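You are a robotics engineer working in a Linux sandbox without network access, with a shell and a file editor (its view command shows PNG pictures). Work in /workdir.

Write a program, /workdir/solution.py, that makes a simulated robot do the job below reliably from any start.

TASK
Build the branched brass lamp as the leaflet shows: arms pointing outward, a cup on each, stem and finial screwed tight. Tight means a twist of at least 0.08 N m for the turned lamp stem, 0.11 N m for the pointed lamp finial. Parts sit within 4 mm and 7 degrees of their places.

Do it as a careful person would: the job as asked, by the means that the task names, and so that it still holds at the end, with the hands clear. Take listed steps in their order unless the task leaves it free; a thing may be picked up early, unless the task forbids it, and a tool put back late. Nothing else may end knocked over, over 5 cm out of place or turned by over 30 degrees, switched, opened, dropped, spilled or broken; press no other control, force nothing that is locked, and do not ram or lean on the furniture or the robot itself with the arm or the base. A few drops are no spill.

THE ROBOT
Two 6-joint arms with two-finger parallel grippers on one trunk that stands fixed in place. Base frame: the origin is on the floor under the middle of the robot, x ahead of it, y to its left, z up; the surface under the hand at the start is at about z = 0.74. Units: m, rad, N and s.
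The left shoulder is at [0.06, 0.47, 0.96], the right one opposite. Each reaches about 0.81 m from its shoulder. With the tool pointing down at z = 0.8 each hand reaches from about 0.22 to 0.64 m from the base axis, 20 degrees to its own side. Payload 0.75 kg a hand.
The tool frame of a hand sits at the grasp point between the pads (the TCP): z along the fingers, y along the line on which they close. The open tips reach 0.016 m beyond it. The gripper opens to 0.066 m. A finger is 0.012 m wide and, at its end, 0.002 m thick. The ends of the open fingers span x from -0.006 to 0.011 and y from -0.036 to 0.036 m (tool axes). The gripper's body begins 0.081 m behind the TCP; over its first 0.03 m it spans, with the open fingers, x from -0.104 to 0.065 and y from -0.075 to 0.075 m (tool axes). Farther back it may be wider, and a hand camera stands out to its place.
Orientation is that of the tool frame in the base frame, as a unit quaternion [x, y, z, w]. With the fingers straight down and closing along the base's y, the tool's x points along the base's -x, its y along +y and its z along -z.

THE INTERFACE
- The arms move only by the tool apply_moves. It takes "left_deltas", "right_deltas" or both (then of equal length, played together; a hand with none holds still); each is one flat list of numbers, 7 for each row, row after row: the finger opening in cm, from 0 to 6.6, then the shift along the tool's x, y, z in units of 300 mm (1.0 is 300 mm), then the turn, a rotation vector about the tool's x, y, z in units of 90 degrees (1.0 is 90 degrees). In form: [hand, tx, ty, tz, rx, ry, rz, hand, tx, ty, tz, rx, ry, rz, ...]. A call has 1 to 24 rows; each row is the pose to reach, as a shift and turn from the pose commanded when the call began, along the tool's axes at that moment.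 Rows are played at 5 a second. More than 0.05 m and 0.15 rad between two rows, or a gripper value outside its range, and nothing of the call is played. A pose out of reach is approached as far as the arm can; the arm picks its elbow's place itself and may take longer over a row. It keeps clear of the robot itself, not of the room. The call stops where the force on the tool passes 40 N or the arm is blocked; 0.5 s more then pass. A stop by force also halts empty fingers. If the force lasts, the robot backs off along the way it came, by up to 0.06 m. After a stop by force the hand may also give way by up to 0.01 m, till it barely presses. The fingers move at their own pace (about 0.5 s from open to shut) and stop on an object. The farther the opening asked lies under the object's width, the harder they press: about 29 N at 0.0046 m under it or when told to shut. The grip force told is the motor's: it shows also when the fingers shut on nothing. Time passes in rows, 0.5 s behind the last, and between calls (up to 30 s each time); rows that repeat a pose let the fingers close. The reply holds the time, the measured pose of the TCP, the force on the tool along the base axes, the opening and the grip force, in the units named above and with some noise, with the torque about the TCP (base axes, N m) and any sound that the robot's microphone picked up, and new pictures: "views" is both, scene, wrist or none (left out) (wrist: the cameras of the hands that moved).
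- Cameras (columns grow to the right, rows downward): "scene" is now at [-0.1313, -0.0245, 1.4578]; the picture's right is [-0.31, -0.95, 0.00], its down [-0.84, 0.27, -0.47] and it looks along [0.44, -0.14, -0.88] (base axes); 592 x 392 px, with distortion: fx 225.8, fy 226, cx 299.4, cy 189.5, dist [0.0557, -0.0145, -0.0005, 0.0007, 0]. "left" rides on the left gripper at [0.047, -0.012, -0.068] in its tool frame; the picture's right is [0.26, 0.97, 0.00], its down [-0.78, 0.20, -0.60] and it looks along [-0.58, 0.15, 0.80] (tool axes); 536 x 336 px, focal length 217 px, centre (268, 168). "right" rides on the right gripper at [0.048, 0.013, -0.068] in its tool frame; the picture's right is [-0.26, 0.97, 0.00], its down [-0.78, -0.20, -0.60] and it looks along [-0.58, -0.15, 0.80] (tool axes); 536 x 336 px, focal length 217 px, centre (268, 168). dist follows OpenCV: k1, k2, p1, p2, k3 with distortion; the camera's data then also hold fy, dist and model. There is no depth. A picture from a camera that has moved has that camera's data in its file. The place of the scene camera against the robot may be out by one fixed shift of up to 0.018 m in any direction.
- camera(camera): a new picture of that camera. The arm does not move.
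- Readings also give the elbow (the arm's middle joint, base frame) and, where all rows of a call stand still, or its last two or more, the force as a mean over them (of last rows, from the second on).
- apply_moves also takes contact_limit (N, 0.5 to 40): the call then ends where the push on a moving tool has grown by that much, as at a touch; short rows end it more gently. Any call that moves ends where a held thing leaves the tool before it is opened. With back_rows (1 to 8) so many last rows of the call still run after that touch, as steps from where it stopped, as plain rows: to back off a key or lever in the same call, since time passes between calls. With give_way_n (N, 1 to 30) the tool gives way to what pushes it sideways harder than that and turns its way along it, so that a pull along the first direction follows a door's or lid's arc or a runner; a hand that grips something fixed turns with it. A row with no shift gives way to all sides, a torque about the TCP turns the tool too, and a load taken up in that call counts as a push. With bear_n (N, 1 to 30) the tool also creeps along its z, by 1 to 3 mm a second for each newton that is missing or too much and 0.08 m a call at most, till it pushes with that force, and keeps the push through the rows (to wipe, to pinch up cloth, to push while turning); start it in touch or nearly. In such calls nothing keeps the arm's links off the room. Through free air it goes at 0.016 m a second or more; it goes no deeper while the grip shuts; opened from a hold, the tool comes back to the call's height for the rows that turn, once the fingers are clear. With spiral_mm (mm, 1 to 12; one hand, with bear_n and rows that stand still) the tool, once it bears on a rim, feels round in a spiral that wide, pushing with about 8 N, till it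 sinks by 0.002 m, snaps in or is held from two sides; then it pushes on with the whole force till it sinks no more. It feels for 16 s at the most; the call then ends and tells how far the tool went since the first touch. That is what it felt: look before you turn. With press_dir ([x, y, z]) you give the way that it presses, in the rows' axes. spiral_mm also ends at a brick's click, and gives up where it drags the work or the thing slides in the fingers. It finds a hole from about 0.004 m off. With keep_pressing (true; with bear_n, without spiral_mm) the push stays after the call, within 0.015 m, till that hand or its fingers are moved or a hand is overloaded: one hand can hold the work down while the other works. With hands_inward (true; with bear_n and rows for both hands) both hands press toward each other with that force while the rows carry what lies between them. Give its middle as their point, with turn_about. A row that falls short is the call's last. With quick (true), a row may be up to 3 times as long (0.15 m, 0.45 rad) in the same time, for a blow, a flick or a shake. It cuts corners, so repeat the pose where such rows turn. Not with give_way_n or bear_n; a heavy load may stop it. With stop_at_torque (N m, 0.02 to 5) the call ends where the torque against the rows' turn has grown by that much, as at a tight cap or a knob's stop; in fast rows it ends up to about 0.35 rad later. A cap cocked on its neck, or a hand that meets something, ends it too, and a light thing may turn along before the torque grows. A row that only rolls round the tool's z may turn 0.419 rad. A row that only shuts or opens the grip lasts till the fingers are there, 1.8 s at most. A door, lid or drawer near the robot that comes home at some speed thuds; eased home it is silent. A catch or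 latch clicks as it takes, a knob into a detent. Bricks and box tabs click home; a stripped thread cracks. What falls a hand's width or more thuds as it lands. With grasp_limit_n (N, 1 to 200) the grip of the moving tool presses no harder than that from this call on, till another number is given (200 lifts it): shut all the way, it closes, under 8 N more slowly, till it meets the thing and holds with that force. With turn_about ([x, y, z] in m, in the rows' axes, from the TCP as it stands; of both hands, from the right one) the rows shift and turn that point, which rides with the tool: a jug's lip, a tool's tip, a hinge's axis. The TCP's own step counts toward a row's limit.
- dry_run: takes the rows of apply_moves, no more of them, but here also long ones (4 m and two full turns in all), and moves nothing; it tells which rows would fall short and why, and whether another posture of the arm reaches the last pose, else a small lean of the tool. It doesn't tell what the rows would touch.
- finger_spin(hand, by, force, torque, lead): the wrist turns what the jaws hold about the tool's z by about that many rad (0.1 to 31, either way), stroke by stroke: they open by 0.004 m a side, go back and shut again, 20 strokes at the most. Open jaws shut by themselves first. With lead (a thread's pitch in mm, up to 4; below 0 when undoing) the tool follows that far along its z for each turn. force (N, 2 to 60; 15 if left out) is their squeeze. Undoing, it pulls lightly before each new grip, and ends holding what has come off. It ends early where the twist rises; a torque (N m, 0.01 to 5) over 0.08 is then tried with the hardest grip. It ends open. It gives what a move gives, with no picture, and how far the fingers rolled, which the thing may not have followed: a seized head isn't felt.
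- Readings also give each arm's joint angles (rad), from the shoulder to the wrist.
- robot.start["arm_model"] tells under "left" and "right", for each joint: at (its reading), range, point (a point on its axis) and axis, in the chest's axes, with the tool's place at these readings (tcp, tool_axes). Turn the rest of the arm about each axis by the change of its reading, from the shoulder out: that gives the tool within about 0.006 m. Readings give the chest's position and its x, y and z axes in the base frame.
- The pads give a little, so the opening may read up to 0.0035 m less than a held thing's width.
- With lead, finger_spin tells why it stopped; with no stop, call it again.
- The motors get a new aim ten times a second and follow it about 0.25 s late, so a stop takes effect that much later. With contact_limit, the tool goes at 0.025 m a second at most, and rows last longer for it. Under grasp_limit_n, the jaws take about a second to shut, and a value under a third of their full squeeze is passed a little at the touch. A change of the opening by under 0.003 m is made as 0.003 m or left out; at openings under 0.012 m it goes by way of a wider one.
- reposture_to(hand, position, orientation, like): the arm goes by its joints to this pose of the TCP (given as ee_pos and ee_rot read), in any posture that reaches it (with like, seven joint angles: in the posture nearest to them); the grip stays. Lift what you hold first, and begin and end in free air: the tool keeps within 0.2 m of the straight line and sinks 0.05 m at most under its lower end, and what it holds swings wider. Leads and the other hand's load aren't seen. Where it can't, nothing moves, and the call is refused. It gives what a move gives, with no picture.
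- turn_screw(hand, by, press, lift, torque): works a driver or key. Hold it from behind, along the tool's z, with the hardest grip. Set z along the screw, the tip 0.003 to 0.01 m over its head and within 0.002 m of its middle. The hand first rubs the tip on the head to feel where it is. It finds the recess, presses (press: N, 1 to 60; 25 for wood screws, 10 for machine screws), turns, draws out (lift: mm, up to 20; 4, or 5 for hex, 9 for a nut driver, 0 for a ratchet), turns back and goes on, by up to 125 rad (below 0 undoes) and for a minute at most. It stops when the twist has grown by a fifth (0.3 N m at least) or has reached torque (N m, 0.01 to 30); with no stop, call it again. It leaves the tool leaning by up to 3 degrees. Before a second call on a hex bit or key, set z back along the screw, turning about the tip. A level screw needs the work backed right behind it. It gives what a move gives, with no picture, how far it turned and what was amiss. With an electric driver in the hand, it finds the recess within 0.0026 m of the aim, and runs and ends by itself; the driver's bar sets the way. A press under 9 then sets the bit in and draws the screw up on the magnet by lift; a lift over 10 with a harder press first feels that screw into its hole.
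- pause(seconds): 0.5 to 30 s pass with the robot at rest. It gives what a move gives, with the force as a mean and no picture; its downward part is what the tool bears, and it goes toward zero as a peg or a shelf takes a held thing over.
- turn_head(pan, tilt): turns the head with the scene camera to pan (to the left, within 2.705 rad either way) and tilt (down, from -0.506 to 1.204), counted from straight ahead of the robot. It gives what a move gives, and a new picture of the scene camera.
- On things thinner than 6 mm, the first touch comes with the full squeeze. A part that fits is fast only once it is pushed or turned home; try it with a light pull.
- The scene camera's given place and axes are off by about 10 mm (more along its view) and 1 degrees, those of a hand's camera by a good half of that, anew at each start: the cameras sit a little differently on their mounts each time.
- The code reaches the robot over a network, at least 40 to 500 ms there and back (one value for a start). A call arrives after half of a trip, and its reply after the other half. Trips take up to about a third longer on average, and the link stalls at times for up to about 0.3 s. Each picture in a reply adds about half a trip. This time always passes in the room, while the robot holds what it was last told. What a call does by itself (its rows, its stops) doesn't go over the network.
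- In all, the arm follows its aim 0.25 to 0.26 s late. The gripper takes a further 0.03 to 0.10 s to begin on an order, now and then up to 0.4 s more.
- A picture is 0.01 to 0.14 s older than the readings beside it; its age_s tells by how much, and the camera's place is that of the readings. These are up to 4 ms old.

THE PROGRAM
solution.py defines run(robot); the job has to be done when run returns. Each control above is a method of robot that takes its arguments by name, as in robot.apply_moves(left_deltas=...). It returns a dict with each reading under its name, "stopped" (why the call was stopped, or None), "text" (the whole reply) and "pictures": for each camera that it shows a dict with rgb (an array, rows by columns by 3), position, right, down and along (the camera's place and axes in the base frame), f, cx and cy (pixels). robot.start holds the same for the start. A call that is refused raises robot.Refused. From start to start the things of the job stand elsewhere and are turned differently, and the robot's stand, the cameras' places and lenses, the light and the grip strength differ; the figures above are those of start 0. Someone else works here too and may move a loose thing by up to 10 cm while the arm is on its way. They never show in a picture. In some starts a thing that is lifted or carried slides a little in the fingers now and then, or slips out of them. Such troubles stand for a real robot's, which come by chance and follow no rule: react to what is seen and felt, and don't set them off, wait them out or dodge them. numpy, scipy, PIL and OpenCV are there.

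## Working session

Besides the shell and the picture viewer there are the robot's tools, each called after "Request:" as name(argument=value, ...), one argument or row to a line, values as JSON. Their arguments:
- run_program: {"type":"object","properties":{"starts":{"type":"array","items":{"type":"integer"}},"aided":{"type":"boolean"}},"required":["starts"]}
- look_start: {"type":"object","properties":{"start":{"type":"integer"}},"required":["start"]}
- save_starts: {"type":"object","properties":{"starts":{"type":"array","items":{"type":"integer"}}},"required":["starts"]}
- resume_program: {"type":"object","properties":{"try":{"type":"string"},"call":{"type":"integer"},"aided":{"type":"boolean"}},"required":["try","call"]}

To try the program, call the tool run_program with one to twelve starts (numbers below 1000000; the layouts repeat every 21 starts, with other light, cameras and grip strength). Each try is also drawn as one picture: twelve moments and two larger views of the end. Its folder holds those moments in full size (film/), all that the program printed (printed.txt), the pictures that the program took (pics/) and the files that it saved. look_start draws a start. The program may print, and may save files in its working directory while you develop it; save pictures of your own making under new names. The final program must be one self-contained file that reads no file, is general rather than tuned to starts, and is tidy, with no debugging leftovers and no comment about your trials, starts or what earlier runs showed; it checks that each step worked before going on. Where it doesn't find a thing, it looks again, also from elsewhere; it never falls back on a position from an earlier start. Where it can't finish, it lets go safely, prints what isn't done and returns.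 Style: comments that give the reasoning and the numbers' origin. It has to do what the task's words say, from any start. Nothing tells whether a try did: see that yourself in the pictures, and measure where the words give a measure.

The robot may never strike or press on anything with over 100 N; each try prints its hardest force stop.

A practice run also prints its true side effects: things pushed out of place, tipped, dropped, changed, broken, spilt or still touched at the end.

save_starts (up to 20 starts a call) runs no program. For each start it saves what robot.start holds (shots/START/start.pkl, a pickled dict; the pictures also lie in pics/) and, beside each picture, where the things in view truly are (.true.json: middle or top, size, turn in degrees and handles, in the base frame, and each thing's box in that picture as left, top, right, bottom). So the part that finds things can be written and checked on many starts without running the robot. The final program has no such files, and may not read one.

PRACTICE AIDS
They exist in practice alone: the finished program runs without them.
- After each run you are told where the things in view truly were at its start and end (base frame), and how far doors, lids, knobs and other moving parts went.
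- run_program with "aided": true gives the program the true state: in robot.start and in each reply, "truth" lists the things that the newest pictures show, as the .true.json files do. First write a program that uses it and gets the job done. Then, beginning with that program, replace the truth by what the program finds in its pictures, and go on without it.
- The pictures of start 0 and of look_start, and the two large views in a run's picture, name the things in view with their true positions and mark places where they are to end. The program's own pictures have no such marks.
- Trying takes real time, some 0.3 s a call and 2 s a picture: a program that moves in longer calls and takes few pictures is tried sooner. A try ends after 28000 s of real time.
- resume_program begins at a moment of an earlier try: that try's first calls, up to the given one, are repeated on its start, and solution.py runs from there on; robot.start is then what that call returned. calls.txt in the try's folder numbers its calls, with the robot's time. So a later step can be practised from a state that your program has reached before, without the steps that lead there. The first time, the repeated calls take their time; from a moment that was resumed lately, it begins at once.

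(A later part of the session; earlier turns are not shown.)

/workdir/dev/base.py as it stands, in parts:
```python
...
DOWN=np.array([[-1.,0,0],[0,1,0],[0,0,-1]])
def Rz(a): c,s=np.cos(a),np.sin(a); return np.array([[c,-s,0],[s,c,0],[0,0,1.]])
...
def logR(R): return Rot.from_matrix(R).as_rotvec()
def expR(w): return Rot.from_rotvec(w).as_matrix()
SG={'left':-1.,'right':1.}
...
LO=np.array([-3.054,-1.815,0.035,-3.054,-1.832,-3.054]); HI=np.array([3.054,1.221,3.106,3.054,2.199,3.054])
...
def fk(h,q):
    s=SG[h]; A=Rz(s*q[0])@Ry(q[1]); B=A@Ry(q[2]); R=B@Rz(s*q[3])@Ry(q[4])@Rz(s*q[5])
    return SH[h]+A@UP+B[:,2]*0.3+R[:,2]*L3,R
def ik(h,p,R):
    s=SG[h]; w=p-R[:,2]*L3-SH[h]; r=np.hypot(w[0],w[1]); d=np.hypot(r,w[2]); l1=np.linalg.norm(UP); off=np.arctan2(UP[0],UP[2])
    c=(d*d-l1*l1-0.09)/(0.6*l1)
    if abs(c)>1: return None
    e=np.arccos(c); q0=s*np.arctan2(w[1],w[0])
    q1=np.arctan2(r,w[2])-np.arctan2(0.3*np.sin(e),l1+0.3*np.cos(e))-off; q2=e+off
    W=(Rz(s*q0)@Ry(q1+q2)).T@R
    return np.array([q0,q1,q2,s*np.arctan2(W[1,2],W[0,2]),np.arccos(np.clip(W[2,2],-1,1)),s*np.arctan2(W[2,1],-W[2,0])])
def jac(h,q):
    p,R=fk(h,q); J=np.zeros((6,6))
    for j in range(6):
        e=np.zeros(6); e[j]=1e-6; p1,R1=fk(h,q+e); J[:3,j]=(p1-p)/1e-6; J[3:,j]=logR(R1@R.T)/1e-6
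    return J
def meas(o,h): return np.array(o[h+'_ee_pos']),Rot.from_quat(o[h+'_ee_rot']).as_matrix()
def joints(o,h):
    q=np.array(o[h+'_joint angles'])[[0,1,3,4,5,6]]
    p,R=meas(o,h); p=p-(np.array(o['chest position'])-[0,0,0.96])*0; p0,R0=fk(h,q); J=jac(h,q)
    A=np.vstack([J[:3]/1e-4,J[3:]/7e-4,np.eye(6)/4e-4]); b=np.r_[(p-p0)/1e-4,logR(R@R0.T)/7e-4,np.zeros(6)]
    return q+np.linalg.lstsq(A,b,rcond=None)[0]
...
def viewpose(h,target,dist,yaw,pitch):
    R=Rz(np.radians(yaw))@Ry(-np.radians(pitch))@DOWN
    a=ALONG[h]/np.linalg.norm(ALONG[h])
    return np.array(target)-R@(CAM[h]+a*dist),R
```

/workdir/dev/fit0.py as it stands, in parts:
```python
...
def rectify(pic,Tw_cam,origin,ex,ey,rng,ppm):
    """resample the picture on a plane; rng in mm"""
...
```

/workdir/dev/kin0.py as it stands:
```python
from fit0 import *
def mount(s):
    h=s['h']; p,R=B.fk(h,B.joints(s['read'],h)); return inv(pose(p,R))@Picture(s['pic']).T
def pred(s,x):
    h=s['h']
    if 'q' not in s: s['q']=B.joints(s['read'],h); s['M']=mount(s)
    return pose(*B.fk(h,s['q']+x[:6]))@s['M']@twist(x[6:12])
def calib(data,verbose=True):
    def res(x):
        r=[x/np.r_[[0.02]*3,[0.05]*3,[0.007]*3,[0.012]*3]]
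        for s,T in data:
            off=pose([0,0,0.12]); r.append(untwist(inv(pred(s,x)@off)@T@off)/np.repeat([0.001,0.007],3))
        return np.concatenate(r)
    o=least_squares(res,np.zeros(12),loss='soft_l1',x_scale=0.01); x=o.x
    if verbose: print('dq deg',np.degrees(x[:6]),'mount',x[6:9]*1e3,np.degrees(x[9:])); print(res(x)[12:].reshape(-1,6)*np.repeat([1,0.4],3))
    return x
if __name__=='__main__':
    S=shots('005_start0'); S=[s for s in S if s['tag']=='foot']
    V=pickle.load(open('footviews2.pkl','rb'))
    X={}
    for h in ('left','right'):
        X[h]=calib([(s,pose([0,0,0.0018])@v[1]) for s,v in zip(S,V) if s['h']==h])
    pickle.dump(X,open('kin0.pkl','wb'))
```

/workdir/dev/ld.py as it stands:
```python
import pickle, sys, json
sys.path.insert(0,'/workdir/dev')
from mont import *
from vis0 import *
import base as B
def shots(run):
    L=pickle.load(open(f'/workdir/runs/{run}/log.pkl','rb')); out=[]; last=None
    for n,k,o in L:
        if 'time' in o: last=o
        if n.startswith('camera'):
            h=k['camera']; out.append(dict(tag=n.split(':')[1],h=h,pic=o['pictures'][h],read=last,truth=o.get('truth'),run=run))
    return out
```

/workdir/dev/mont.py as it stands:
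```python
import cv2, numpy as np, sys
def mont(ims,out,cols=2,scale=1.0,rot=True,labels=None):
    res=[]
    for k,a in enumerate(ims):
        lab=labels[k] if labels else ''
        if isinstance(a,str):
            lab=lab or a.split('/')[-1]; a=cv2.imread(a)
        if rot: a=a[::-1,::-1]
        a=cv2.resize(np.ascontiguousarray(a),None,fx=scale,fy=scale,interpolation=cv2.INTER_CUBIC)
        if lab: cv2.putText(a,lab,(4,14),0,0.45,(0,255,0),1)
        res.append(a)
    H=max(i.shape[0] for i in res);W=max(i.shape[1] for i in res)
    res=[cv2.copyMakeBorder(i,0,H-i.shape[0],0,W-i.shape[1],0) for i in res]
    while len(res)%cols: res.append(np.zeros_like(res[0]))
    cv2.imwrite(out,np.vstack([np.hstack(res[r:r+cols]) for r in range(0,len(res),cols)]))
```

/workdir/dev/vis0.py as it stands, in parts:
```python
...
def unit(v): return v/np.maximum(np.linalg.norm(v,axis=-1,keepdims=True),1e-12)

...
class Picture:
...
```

View /workdir/view/a.png

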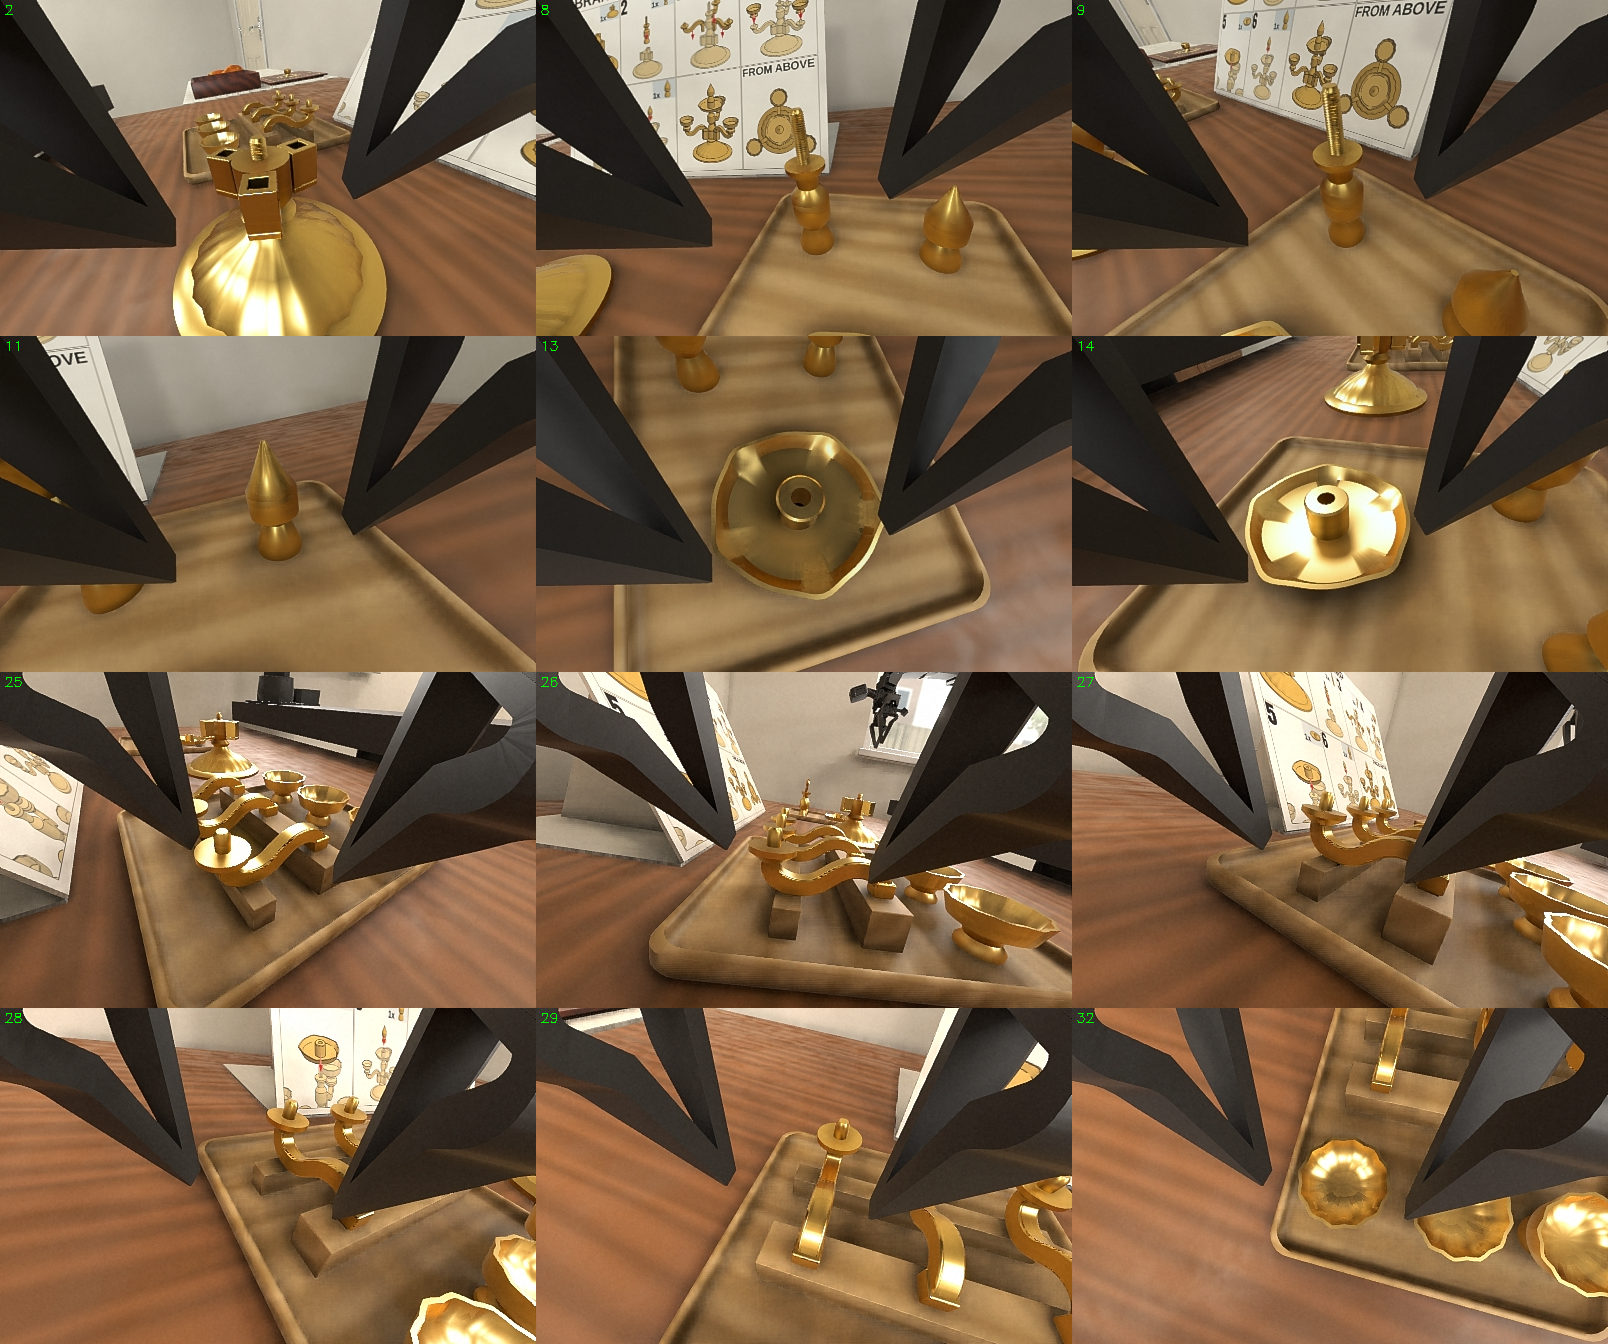

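```bash
cd /workdir/dev; cat > t8.py <<'E'
from kin0 import *
S=shots('005_start0'); X=pickle.load(open('kin0.pkl','rb'))
print({h:(np.degrees(x[:6]),x[6:9]*1e3,np.degrees(x[9:])) for h,x in X.items()})
def side(i,c,rng,ppm=7,ex=None):
    s=S[i]; T=pred(s,X[s['h']]); pic=Picture(s['pic'])
    if ex is None:
        d=np.array(c)-T[:3,3]; ex=unit(np.cross(d,[0,0,1]))
    return rectify(pic,T,c,ex,[0,0,1],rng,ppm)
if __name__=='__main__':
    ims=[side(i,[0.543,-0.225,0.745],(-22,22,-12,110)) for i in (8,9,10)]+[side(i,[0.538,-0.305,0.745],(-22,22,-12,110)) for i in (11,12)]
    mont(ims,'/workdir/view/a.png',5,1,rot=False)
E
python3 t8.py
```

```text
{'left': (array([-2.4289, -0.3318,  0.5746,  5.9653,  0.4693,  1.2498]), array([-5.0032, -4.3073, -7.3881]), array([-0.2015,  0.4241,  0.2435])), 'right': (array([ 0.3418,  0.0053,  0.4477, -0.3377, -1.1006,  3.0234]), array([-1.4578,  2.8788, 14.0538]), array([0.456 , 0.1506, 0.3093]))}
```

View /workdir/view/a.png

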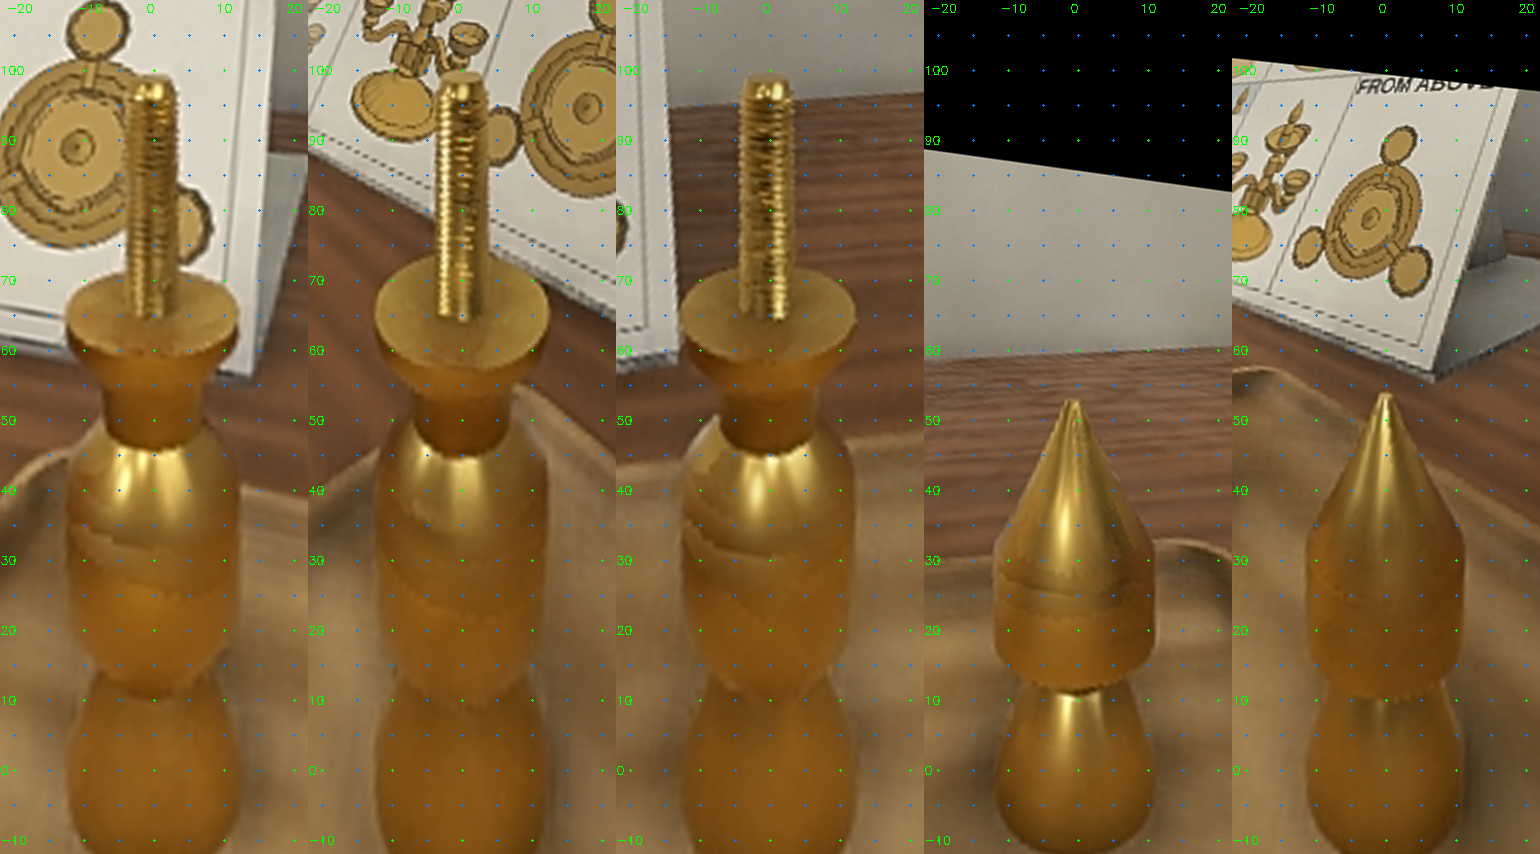

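```bash
cd /workdir/dev; cat > t9.py <<'E'
from fit0 import *
def top(p,z=0.745,ppm=0.3):
    ys=np.arange(0.75,-0.75,-0.001/ppm); xs=np.arange(0.92,0.15,-0.001/ppm); Y,X=np.meshgrid(ys,xs)
    P=np.stack([X,Y,np.full_like(X,z)],-1)-np.array(p['position']); R=np.array([p['right'],p['down'],p['along']])
    C=P@R.T; K=np.array([[p['f'],0,p['cx']-.5],[0,p['fy'],p['cy']-.5],[0,0,1]])
    uv=cv2.projectPoints(C.reshape(-1,3),np.zeros(3),np.zeros(3),K,np.array(p['dist'],float))[0].reshape(X.shape+(2,)).astype(np.float32)
    a=cv2.remap(np.ascontiguousarray(p['rgb'][...,::-1]),uv,None,cv2.INTER_CUBIC)
    for sy in(0.47,-0.47): cv2.circle(a,(int((0.75-sy)*1e3*ppm),int((0.92-0.06)*1e3*ppm)),int(590*ppm),(255,255,0),1)
    return a
if __name__=='__main__':
    ims=[top(pickle.load(open(f'/workdir/shots/{i}/start.pkl','rb'))['pictures']['scene'],ppm=0.27) for i in range(20)]
    mont(ims,'/workdir/view/a.png',4,1,rot=False,labels=[str(i) for i in range(20)])
E
python3 t9.py
```

```text
(no output)
```

View /workdir/view/a.png

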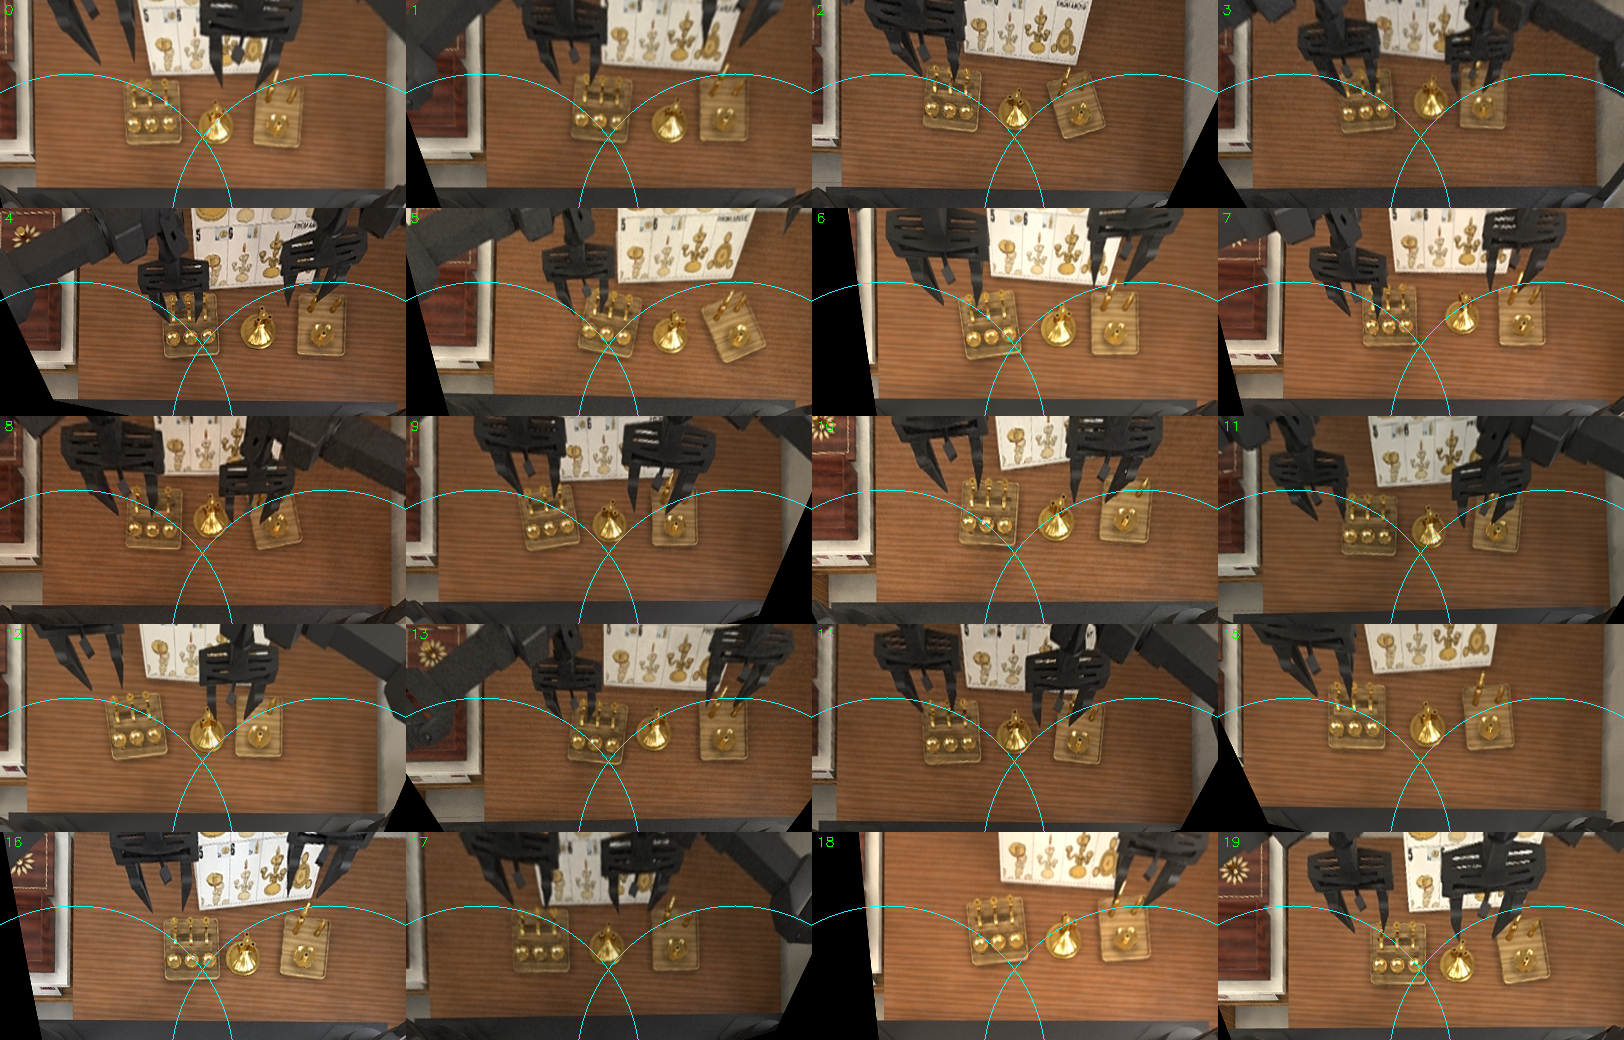

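```bash
cd /workdir/dev; cat > t10.py <<'E'
from ld import *
from base import *
rows=[]
for run in ('005_start0','004_start0','003_start0'):
    L=pickle.load(open(f'/workdir/runs/{run}/log.pkl','rb'))
    for n,k,o in L:
        if n.startswith('apply') and 'cmd' in k:
            for h in SG:
                if h+'_deltas' in k and not o['stopped']:
                    q=joints(o,h); qc=ik(h,*k['cmd'][h])
                    if qc is None: continue
                    tau=jac(h,q).T@np.r_[o[h+'_ft_force'],o[h+'_wrist_torque']]
                    rows.append(np.r_[qc-q,tau,q,h=='left'])
    print(run,len(rows))
print(L[3][2]['text'] if 'text' in L[3][2] else L[3][2].keys())
A=np.array(rows)
for j in range(6):
    d=A[:,j]; t=A[:,6+j]; X=np.c_[t,np.ones(len(t)),np.sin(A[:,13]),np.sin(A[:,13]+A[:,14])]
    c=np.linalg.lstsq(X,d,rcond=None)[0]; print(j,'d mrad mean %.1f sd %.1f'%(d.mean()*1e3,d.std()*1e3),'tau sd %.2f'%t.std(),c*1e3,'res %.1f'%((d-X@c).std()*1e3), np.percentile(d*1e3,[5,25,50,75,95]))
E
python3 t10.py
```

```text
005_start0 52
004_start0 99
003_start0 128
time: 4.8
left_ee_pos: [0.3497, 0.3483, 0.9967]
left_ee_rot: [-0.001, 1.0, 0.0, -0.005]
left_ft_force: [5.5, -3.8, 2.0]
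left_wrist_torque: [0.11, 0.11, 0.03]
left_gripper_width: 0.0659
left_grasp_force: 0.1
left_joint angles: [0.394, -0.117, 0.0, 1.918, 0.005, 1.351, 0.394]
left_elbow: [0.082, 0.461, 1.265]
right_ee_pos: [0.3393, -0.0488, 0.9236]
right_ee_rot: [0.002, 1.0, 0.003, 0.0]
right_ft_force: [0.4, 1.1, 3.0]
right_wrist_torque: [-0.16, 0.02, 0.0]
right_gripper_width: 0.0659
right_grasp_force: 0.0
right_joint angles: [0.984, 0.562, 0.0, 1.206, 0.003, 1.37, 0.986]
right_elbow: [0.1761, -0.2951, 1.182]
right joints allow a turn about the tool's z of: [1.92, -4.014]
chest position: [0.0001, -0.0, 0.9602]
chest axes: [[1.0, 0.0, 0.0], [0.0, 1.0, 0.0], [0.0, 0.0, 1.0]]
head pan, tilt: [-0.312, 1.086]
0 d mrad mean 0.1 sd 3.0 tau sd 0.33 [-1.7788 -2.5229 -2.3779  3.9751] res 2.9 [-4.0752 -1.7603 -0.0823  1.947   4.6978]
1 d mrad mean -6.2 sd 13.5 tau sd 0.77 [ -5.2505 -48.4757   3.8082  44.0745] res 12.6 [-29.5587 -18.5384  -1.7492   5.0916   8.9423]
2 d mrad mean 2.8 sd 7.7 tau sd 1.78 [-3.3716 -5.0312  9.7707  3.6004] res 5.1 [-9.7106 -1.554   2.196   6.8973 16.0527]
3 d mrad mean -6.1 sd 6.0 tau sd 0.12 [ -6.828  -62.5855   4.9064  57.6629] res 4.3 [-19.0285  -7.4147  -4.599   -2.1964   0.4549]
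4 d mrad mean -3.5 sd 5.6 tau sd 1.27 [-0.896   4.5828 -2.7882 -7.0343] res 5.4 [-12.7301  -7.4713  -4.1299   0.5867   4.6344]
5 d mrad mean 2.7 sd 6.2 tau sd 0.03 [-28.4162  47.0043  -3.486  -45.2768] res 5.1 [-4.886  -1.9313  1.7322  6.4146 14.2928]
```

```bash
cd /workdir/dev; cat > x0.py <<'E'
# experiment layer: calibrated arms for start 0
def pose(p=(0,0,0),R=np.eye(3)):
    T=np.eye(4); T[:3,:3]=R; T[:3,3]=p; return T
def inv(T): return pose(-T[:3,:3].T@T[:3,3],T[:3,:3].T)
def tool(p,yaw=0,lean=0,toward=0):
    a=np.radians(toward); ax=np.array([np.sin(a),-np.cos(a),0])
    return pose(p,expR(ax*np.radians(lean))@Rz(np.radians(yaw))@DOWN)
def up(T,dz): return pose([0,0,dz])@T
OFF={'left':np.radians([-2.4289,-0.3318,0.5746,5.9653,0.4693,1.2498]),'right':np.radians([0.3418,0.0053,0.4477,-0.3377,-1.1006,3.0234])}
class X:
    def __init__(s,robot):
        s.r=robot; s.last=robot.start; s.log=[('start',{},robot.start)]
        s.grip={h:(6.6 if robot.start[h+'_gripper_width']>0.06 else (0.0 if robot.start[h+'_grasp_force']>5 else robot.start[h+'_gripper_width']*100)) for h in SG}
        s.aim={h:pose(*meas(s.last,h)) for h in SG}; s.trim={h:np.zeros(6) for h in SG}; s.goal={h:s.true(h) for h in SG}
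    def call(s,name,tag='',**k):
        o=getattr(s.r,name)(**k)
        if 'left_ee_pos' in o: s.last=o
        s.log.append((name+':'+tag,k,o)); return o
    def save(s): pickle.dump(s.log,open('log.pkl','wb'))
    def q(s,h): return joints(s.last,h)+OFF[h]
    def true(s,h): return pose(*fk(h,s.q(h)))
    def qof(s,h,T):
        q=ik(h,T[:3,3],T[:3,:3])
        if q is None or (q-OFF[h]<LO).any() or (q-OFF[h]>HI).any(): raise ValueError(f'unreachable {h} {T[:3,3]} {q}')
        return q
    def resync(s,h):
        s.aim[h]=pose(*meas(s.last,h)); s.trim[h]=np.zeros(6); s.goal[h]=s.true(h)
    def playq(s,h,Q,tag='',**k):
        for i in range(0,len(Q),24):
            rows=[]; I=inv(s.aim[h])
            for q in Q[i:i+24]:
                A=pose(*fk(h,q-OFF[h]+s.trim[h])); D=I@A; rows+=[s.grip[h],*(D[:3,3]/0.3),*(logR(D[:3,:3])/(np.pi/2))]
            s.aim[h]=A; s.goal[h]=pose(*fk(h,q))
            o=s.call('apply_moves',tag,**{h+'_deltas':[float(x) for x in rows]},**k)
            if o['stopped'] or 'bear_n' in k or 'give_way_n' in k: s.resync(h); break
        return o
    def line(s,h,A,B,step=0.035,astep=0.12):
        d=B[:3,3]-A[:3,3]; qa,qb=s.qof(h,A),s.qof(h,B); 
        w=logR(A[:3,:3].T@B[:3,:3])
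        if abs(qb[5]-qa[5])>1.5:
            r=SG[h]*(qb[5]-qa[5]); w=logR(A[:3,:3].T@B[:3,:3]@Rz(-r))
        else: r=0
        n=max(1,int(np.ceil(max(np.linalg.norm(d)/step,(np.linalg.norm(w)+abs(r))/astep))))
        return [s.qof(h,pose(A[:3,3]+d*i/n,A[:3,:3]@expR(w*i/n)@Rz(r*i/n))) for i in range(1,n+1)]
    def go(s,h,*Ts,step=0.035,astep=0.12,tag='',hold=0,**k):
        Q=[]; A=s.goal[h]
        for T in Ts: Q+=s.line(h,A,T,step,astep); A=T
        o=s.playq(h,Q+Q[-1:]*hold,tag,**k)
        if tag: s.show(h,tag,T)
        return o
    def show(s,h,tag,T=None):
        P=s.true(h); o=s.last; T=P if T is None else T
        print(f"{len(s.log)-1} {tag} {h} t{o['time']} p",np.round(P[:3,3]*1e3,1),'err',np.round((P-T)[:3,3]*1e3,1),'deg',np.round(np.degrees(logR(P[:3,:3]@T[:3,:3].T)),1),'F',o[h+'_ft_force'],'T',o[h+'_wrist_torque'],'w',o[h+'_gripper_width'],o[h+'_grasp_force'],o['stopped'] or '')
        ex=[l for l in o['text'].split('\n') if not l.startswith(('left','right','time','chest','head'))]
        if ex: print('    |',' | '.join(ex))
    def home(s,h,T,n=3,tag='',rise=0.02):
        q=s.qof(h,T); d=s.qof(h,up(T,rise))-q; d[[0,3,5]]=[0.012,0.02,0.02]
        for i in range(n):
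            Q=s.line(h,s.goal[h],pose(*fk(h,q+d)))+[q+d*f for f in (1,0.7,0.45,0.25,0.1,0,0)]
            s.playq(h,Q); e=q-s.q(h); s.show(h,tag+' home',T)
            P=s.true(h)
            if np.linalg.norm((P-T)[:2,3])<0.0006 and abs((P-T)[2,3])<0.002 and np.linalg.norm(logR(P[:3,:3]@T[:3,:3].T))<0.012: break
            if i<n-1: s.trim[h]=s.trim[h]+e*(1 if i==0 else 0.7)
    def setgrip(s,h,w,tag='grip',**k):
        s.grip[h]=w; o=s.call('apply_moves',tag,**{h+'_deltas':[w,0,0,0,0,0,0]*2},**k); s.show(h,tag); return o
    def still(s,h,n,tag,**k):
        o=s.call('apply_moves',tag,**{h+'_deltas':[s.grip[h],0,0,0,0,0,0]*n},**k); s.resync(h); s.show(h,tag); return o
    def shot(s,h,tag=''):
        o=s.call('camera',tag,camera=h)
        for t in o.get('truth',[]):
            if any(w in t['name'] for w in getattr(s,'watch',())): print('      truth',t['name'],t['centre'],t['yaw'],t['tilt'],t['foot_top_z'])
        return o
    def view(s,h,target,dist,yaw,pitch): return pose(*viewpose(h,target,dist,yaw,pitch))
E
cat > e4.py <<'E'
def run(robot):
    x=X(robot); x.watch=('foot','turned')
    try:
        R,L='right','left'
        x.go(L,tool([0.30,0.30,1.0]),tag='park')
        G=tool([0.445,-0.034,0.74+0.077+0.016],49,15,49)
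        x.go(R,up(G,0.06),tag='over'); x.setgrip(R,3.0)
        x.home(R,up(G,0.0),tag='stud',rise=0.025); x.shot(R,'stud')
        x.setgrip(R,0); x.shot(R,'held')
        x.go(R,up(G,0.03),step=0.01,tag='lift'); x.shot(R,'lifted'); x.shot('scene')
        S=pose([0.33,0.0,0])@pose([-0.445,0.034,0])@G
        x.go(R,up(S,0.03),step=0.02,tag='carry'); x.shot(R,'carried')
        x.go(R,up(S,-0.003),step=0.005,tag='down'); x.shot(R,'down')
        x.setgrip(R,3.0); x.go(R,up(S,0.06),tag='up'); x.setgrip(R,6.6); x.shot(R,'free')
        G=tool([0.543,-0.225,0.745+0.040],27)
        x.go(R,up(S,0.1),up(G,0.11),tag='over stem'); x.shot(R,'over stem')
        x.go(R,up(G,0.03)); x.home(R,G,tag='stem'); x.shot(R,'at stem'); x.setgrip(R,0); x.shot(R,'stem held')
        x.go(R,up(G,0.12),step=0.02,tag='lift'); x.shot(R,'stem lifted')
        x.go(R,tool([0.33,0.0,0.92],60),tag='over foot'); x.shot(R,'over foot')
        x.go(L,x.view(L,[0.33,0,0.86],0.16,-60,45),tag='observe'); x.shot(L,'side')
    finally: x.save()
E
cd ..; cat dev/base.py dev/x0.py dev/e4.py > solution.py
```

```text
(no output)
```

Request:
run_program(
  starts=[0],
  aided=true,
)

```text
start 0: the program crashed; ended at 46 s after 31 calls; force stops 0; side effects: lamp stem is still touched; picture: runs/006_start0/film.png
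truly, at the start (base frame, m): brass lamp foot middle [0.445, -0.034, 0.783], turned -77.0 degrees; curved lamp arm middle [0.526, 0.252, 0.773], turned 3.0 degrees; small lamp cup middle [0.426, 0.254, 0.76], turned -87.0 degrees; curved lamp arm middle [0.529, 0.197, 0.773], turned 3.0 degrees; small lamp cup middle [0.429, 0.192, 0.76], turned -87.0 degrees; curved lamp arm middle [0.531, 0.142, 0.773], turned 3.0 degrees; small lamp cup middle [0.432, 0.131, 0.76], turned -87.0 degrees; five-spout lamp dish middle [0.441, -0.259, 0.756], turned -94.0 degrees; turned lamp stem middle [0.543, -0.225, 0.795], turned -94.0 degrees; pointed lamp finial middle [0.538, -0.305, 0.772], turned -94.0 degrees; lamp arm tray middle [0.489, 0.195, 0.753], turned -87.0 degrees; lamp stem tray middle [0.483, -0.262, 0.748], turned -94.0 degrees
truly, at the end (base frame, m): brass lamp foot middle [0.335, -0.007, 0.783], turned -84.0 degrees; curved lamp arm middle [0.526, 0.252, 0.773], turned 3.0 degrees; small lamp cup middle [0.426, 0.254, 0.76], turned -87.0 degrees; curved lamp arm middle [0.529, 0.197, 0.773], turned 3.0 degrees; small lamp cup middle [0.429, 0.192, 0.76], turned -87.0 degrees; curved lamp arm middle [0.531, 0.142, 0.773], turned 3.0 degrees; small lamp cup middle [0.432, 0.131, 0.76], turned -87.0 degrees; five-spout lamp dish middle [0.433, -0.264, 0.756], turned -93.0 degrees; turned lamp stem middle [0.33, -0.002, 0.923], turned -63.0 degrees; pointed lamp finial middle [0.531, -0.309, 0.772], turned -93.0 degrees; lamp arm tray middle [0.489, 0.195, 0.753], turned -87.0 degrees; lamp stem tray middle [0.475, -0.266, 0.748], turned -93.0 degrees; branched lamp leaflet middle [0.733, -0.008, 0.873], turned -88.0 degrees
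lamp stem [0.543, -0.225, 0.795] -94.0 0 [0.745, 0.845]
23 stem home right t34.3 p [ 541.3 -223.4  784.1] err [-1.7  1.6 -0.9] deg [ 0.8  0.6 -0.1] F [-1.2, 0.6, 2.1] T [0.01, 0.12, -0.01] w 0.0659 0.0 
24 stem home right t36.8 p [ 543.1 -224.5  784.1] err [ 0.1  0.5 -0.9] deg [-0.  -0.2 -0. ] F [1.2, 0.5, 1.2] T [-0.03, 0.18, -0.07] w 0.0659 0.0 
      truth brass lamp foot [0.335, -0.007, 0.783] -84.0 0 [0.74, 0.827]
      truth turned lamp stem [0.543, -0.225, 0.795] -94.0 0 [0.745, 0.845]
26 grip right t39.2 p [ 543.1 -224.5  784.1] err [0. 0. 0.] deg [0. 0. 0.] F [-1.2, 0.0, 1.2] T [-0.06, 0.04, -0.04] w 0.024 28.9 
      truth brass lamp foot [0.335, -0.007, 0.783] -84.0 0 [0.74, 0.827]
      truth turned lamp stem [0.543, -0.226, 0.795] -94.0 0 [0.745, 0.845]
28 lift right t41.8 p [ 540.8 -227.5  880.6] err [ -2.2  -2.5 -24.4] deg [-1.4  2.  -0. ] F [0.8, 0.0, -5.6] T [0.14, -0.12, -0.03] w 0.024 28.8 
      truth brass lamp foot [0.335, -0.007, 0.783] -84.0 0 [0.74, 0.827]
      truth turned lamp stem [0.54, -0.228, 0.892] -94.0 1 [0.842, 0.942]
30 over foot right t45.0 p [330.   -2.  915.3] err [-0.  -2.  -4.7] deg [-0.9 -0.5 -0.2] F [-5.0, -8.3, -2.9] T [0.01, 0.04, 0.01] w 0.024 29.0 
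      truth brass lamp foot [0.335, -0.007, 0.783] -84.0 0 [0.74, 0.827]
      truth turned lamp stem [0.33, -0.002, 0.923] -63.0 1 [0.872, 0.973]
Traceback (most recent call last):
  File "solution.py", line 175, in run
    x.go(L,x.view(L,[0.33,0,0.86],0.16,-60,45),tag='observe'); x.shot(L,'side')
    ~~~~^^^^^^^^^^^^^^^^^^^^^^^^^^^^^^^^^^^^^^^^^^^^^^^^^^^^^
  File "solution.py", line 129, in go
    for T in Ts: Q+=s.line(h,A,T,step,astep); A=T
                    ~~~~~~^^^^^^^^^^^^^^^^^^
  File "solution.py", line 126, in line
    return [s.qof(h,pose(A[:3,3]+d*i/n,A[:3,:3]@expR(w*i/n)@Rz(r*i/n))) for i in range(1,n+1)]
            ~~~~~^^^^^^^^^^^^^^^^^^^^^^^^^^^^^^^^^^^^^^^^^^^^^^^^^^^^^^
  File "solution.py", line 106, in qof
    if q is None or (q-OFF[h]<LO).any() or (q-OFF[h]>HI).any(): raise ValueError(f'unreachable {h} {T[:3,3]} {q}')
                                                                ^^^^^^^^^^^^^^^^^^^^^^^^^^^^^^^^^^^^^^^^^^^^^^^^^^
ValueError: unreachable left [0.2899 0.163  0.9262] [0.6663 0.0301 2.1302 0.7432 0.8253 3.0907]
```

```bash
cd /workdir; cat runs/006_start0/printed.txt | head -32; cd dev; python3 - <<'E'
from ld import *
S=shots('006_start0'); print([s['tag'] for s in S])
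S=[s for s in S if s['h']!='scene']
mont([s['pic']['rgb'][...,::-1] for s in S if s['tag'] in('stud','held','lifted','free','at stem','stem held','stem lifted','over foot','carried')],'/workdir/view/a.png',3,0.9,labels=[s['tag'] for s in S if s['tag'] in('stud','held','lifted','free','at stem','stem held','stem lifted','over foot','carried')])
E
```

```text
1 park left t1.7 p [299.1 297.3 999.2] err [-0.9 -2.7 -0.8] deg [-0.2  0.6  0.3] F [4.4, -3.5, 1.9] T [0.07, 0.16, 0.08] w 0.0659 0.0 
2 over right t4.2 p [442.5 -38.5 894.7] err [-2.5 -4.5  1.7] deg [-0.5  0.5 -0.2] F [-6.3, -6.9, -1.3] T [-0.13, 0.05, -0.04] w 0.0659 0.1 
3 grip right t5.7 p [442.6 -37.5 893.6] err [0. 0. 0.] deg [0. 0. 0.] F [-6.4, -7.0, 0.1] T [-0.16, 0.08, 0.02] w 0.0301 0.0 
4 stud home right t8.4 p [444.6 -31.2 838.2] err [-0.4  2.8  5.2] deg [ 0.3 -0.1  0.1] F [-1.4, -2.6, -0.1] T [0.11, -0.02, -0.01] w 0.0301 0.0 
5 stud home right t10.9 p [445.  -33.7 833.6] err [-0.   0.3  0.6] deg [ 0.1  0.2 -0. ] F [0.0, 0.6, 2.0] T [-0.09, 0.18, -0.04] w 0.0301 0.0 
      truth brass lamp foot [0.445, -0.034, 0.783] -77.0 0 [0.74, 0.827]
      truth turned lamp stem [0.543, -0.225, 0.795] -94.0 0 [0.745, 0.845]
7 grip right t12.9 p [445.9 -34.2 832.8] err [0. 0. 0.] deg [0. 0. 0.] F [4.1, 4.3, 8.0] T [-0.21, 0.15, -0.01] w 0.007 29.0 
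      truth brass lamp foot [0.446, -0.035, 0.783] -78.0 0 [0.74, 0.827]
      truth turned lamp stem [0.543, -0.225, 0.795] -94.0 0 [0.745, 0.845]
9 lift right t15.1 p [440.7 -42.2 832.7] err [ -4.3  -8.2 -30.3] deg [-1.9  2.  -0. ] F [2.5, 2.8, -9.8] T [0.15, -0.17, 0.02] w 0.007 29.3 
      truth brass lamp foot [0.441, -0.043, 0.784] -80.0 0 [0.74, 0.827]
      truth turned lamp stem [0.543, -0.225, 0.795] -94.0 0 [0.745, 0.845]
      truth brass lamp foot [0.441, -0.043, 0.784] -80.0 0 [0.74, 0.827]
      truth turned lamp stem [0.543, -0.225, 0.795] -94.0 0 [0.745, 0.845]
12 carry right t18.4 p [331.5 -10.5 834.2] err [  1.5 -10.5 -28.8] deg [-2.7  1.5 -0.6] F [7.9, 10.3, -10.8] T [-0.12, 0.21, -0.07] w 0.007 28.8 
      truth brass lamp foot [0.332, -0.011, 0.784] -85.0 1 [0.74, 0.829]
      truth turned lamp stem [0.543, -0.225, 0.795] -94.0 0 [0.745, 0.845]
14 down right t21.2 p [335.   -7.7 833.2] err [ 5.  -7.7  3.2] deg [-0.6  0.1 -0.3] F [-3.2, -8.7, 15.9] T [-0.23, 0.33, 0.0] w 0.007 29.5 
      truth brass lamp foot [0.335, -0.008, 0.784] -84.0 0 [0.74, 0.827]
      truth turned lamp stem [0.543, -0.225, 0.795] -94.0 0 [0.745, 0.845]
16 grip right t23.2 p [338.   -5.5 833.6] err [0. 0. 0.] deg [0. 0. 0.] F [-1.7, -4.0, 7.7] T [-0.19, 0.11, 0.05] w 0.0298 0.1 
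17 up right t24.5 p [329.4  -6.5 875. ] err [ -0.6  -6.5 -18. ] deg [-1.5  0.9 -0.1] F [0.4, 0.2, -4.2] T [0.11, -0.11, 0.02] w 0.0301 0.1 
18 grip right t26.0 p [329.4  -6.6 876.8] err [0. 0. 0.] deg [0. 0. 0.] F [-0.5, -0.4, -3.4] T [0.15, -0.04, 0.03] w 0.0659 0.2 
      truth brass lamp foot [0.335, -0.007, 0.783] -84.0 0 [0.74, 0.827]
      truth turned lamp stem [0.543, -0.225, 0.795] -94.0 0 [0.745, 0.845]
20 over stem right t29.7 p [ 540.7 -227.6  891.6] err [-2.3 -2.6 -3.4] deg [ 0.4  0.6 -0.3] F [-10.2, -4.8, -0.7] T [0.1, -0.11, -0.04] w 0.0659 0.1 
      truth brass lamp foot [0.335, -0.007, 0.783] -84.0 0 [0.74, 0.827]
      truth turned lamp stem [0.543, -0.225, 0.795] -94.0 0 [0.745, 0.845]
23 stem home right t34.3 p [ 541.3 -223.4  784.1] err [-1.7  1.6 -0.9] deg [ 0.8  0.6 -0.1] F [-1.2, 0.6, 2.1] T [0.01, 0.12, -0.01] w 0.0659 0.0 
24 stem home right t36.8 p [ 543.1 -224.5  784.1] err [ 0.1  0.5 -0.9] deg [-0.  -0.2 -0. ] F [1.2, 0.5, 1.2] T [-0.03, 0.18, -0.07] w 0.0659 0.0 
      truth brass lamp foot [0.335, -0.007, 0.783] -84.0 0 [0.74, 0.827]
['stud', 'held', 'lifted', '', 'carried', 'down', 'free', 'over stem', 'at stem', 'stem held', 'stem lifted', 'over foot']
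```

View /workdir/view/a.png

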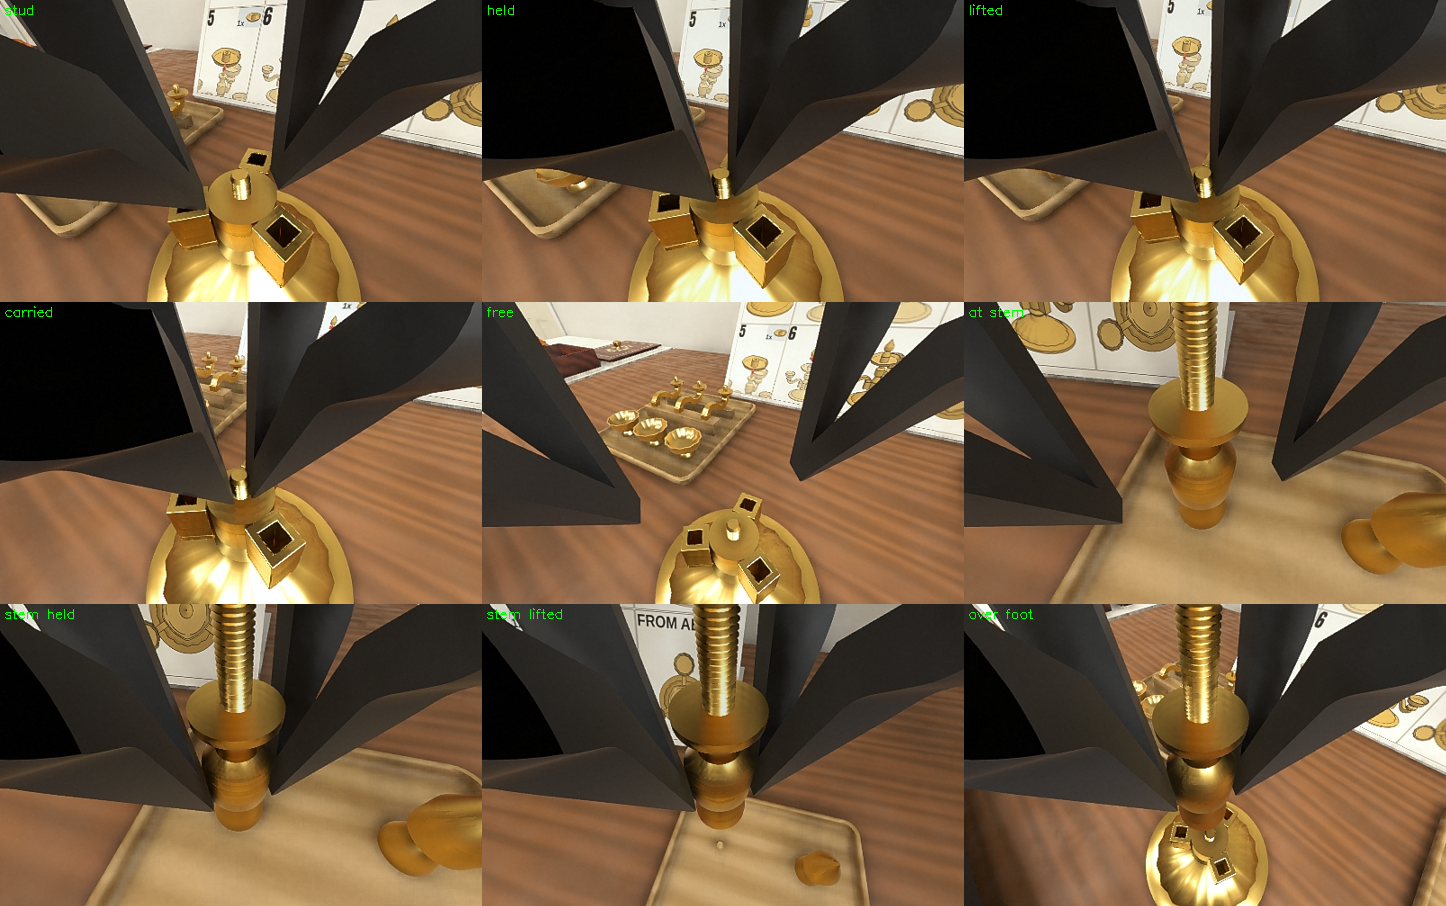

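```bash
cd /workdir/dev; cat > e5.py <<'E'
def run(robot):
    x=X(robot)
    try:
        rng=np.random.default_rng(1); D=[]
        for h,sg in (('right',-1),('left',1)):
            x.go(h,tool([0.30,0.30*sg,1.0]))
        for h,sg in (('right',-1),('left',1)):
            for c,yaw in (([0.33,0.0,0.93],50),([0.52,0.22,0.93],20),([0.40,0.3,0.9],0)):
                c=np.array(c)*[1,sg,1]
                x.go(h,tool(c,-sg*yaw)); q0=x.qof(h,tool(c,-sg*yaw))
                for i in range(12):
                    d=rng.choice([-1,1],6)*rng.uniform(0.01,0.045,6)*[0.6,1,1,1,1,1]
                    qa=x.qof(h,x.goal[h]); qb=q0+d; before=x.q(h)
                    n=[2,6][i%2]
                    x.playq(h,[qa+(qb-qa)*(k+1)/n for k in range(n)])
                    D.append(np.r_[h=='left',n,qa,qb,before,x.q(h)])
            x.go(h,tool([0.30,0.30*sg,1.0]))
        np.save('D.npy',np.array(D))
    finally: x.save()
E
cd ..; cat dev/base.py dev/x0.py dev/e5.py > solution.py
```

```text
(no output)
```

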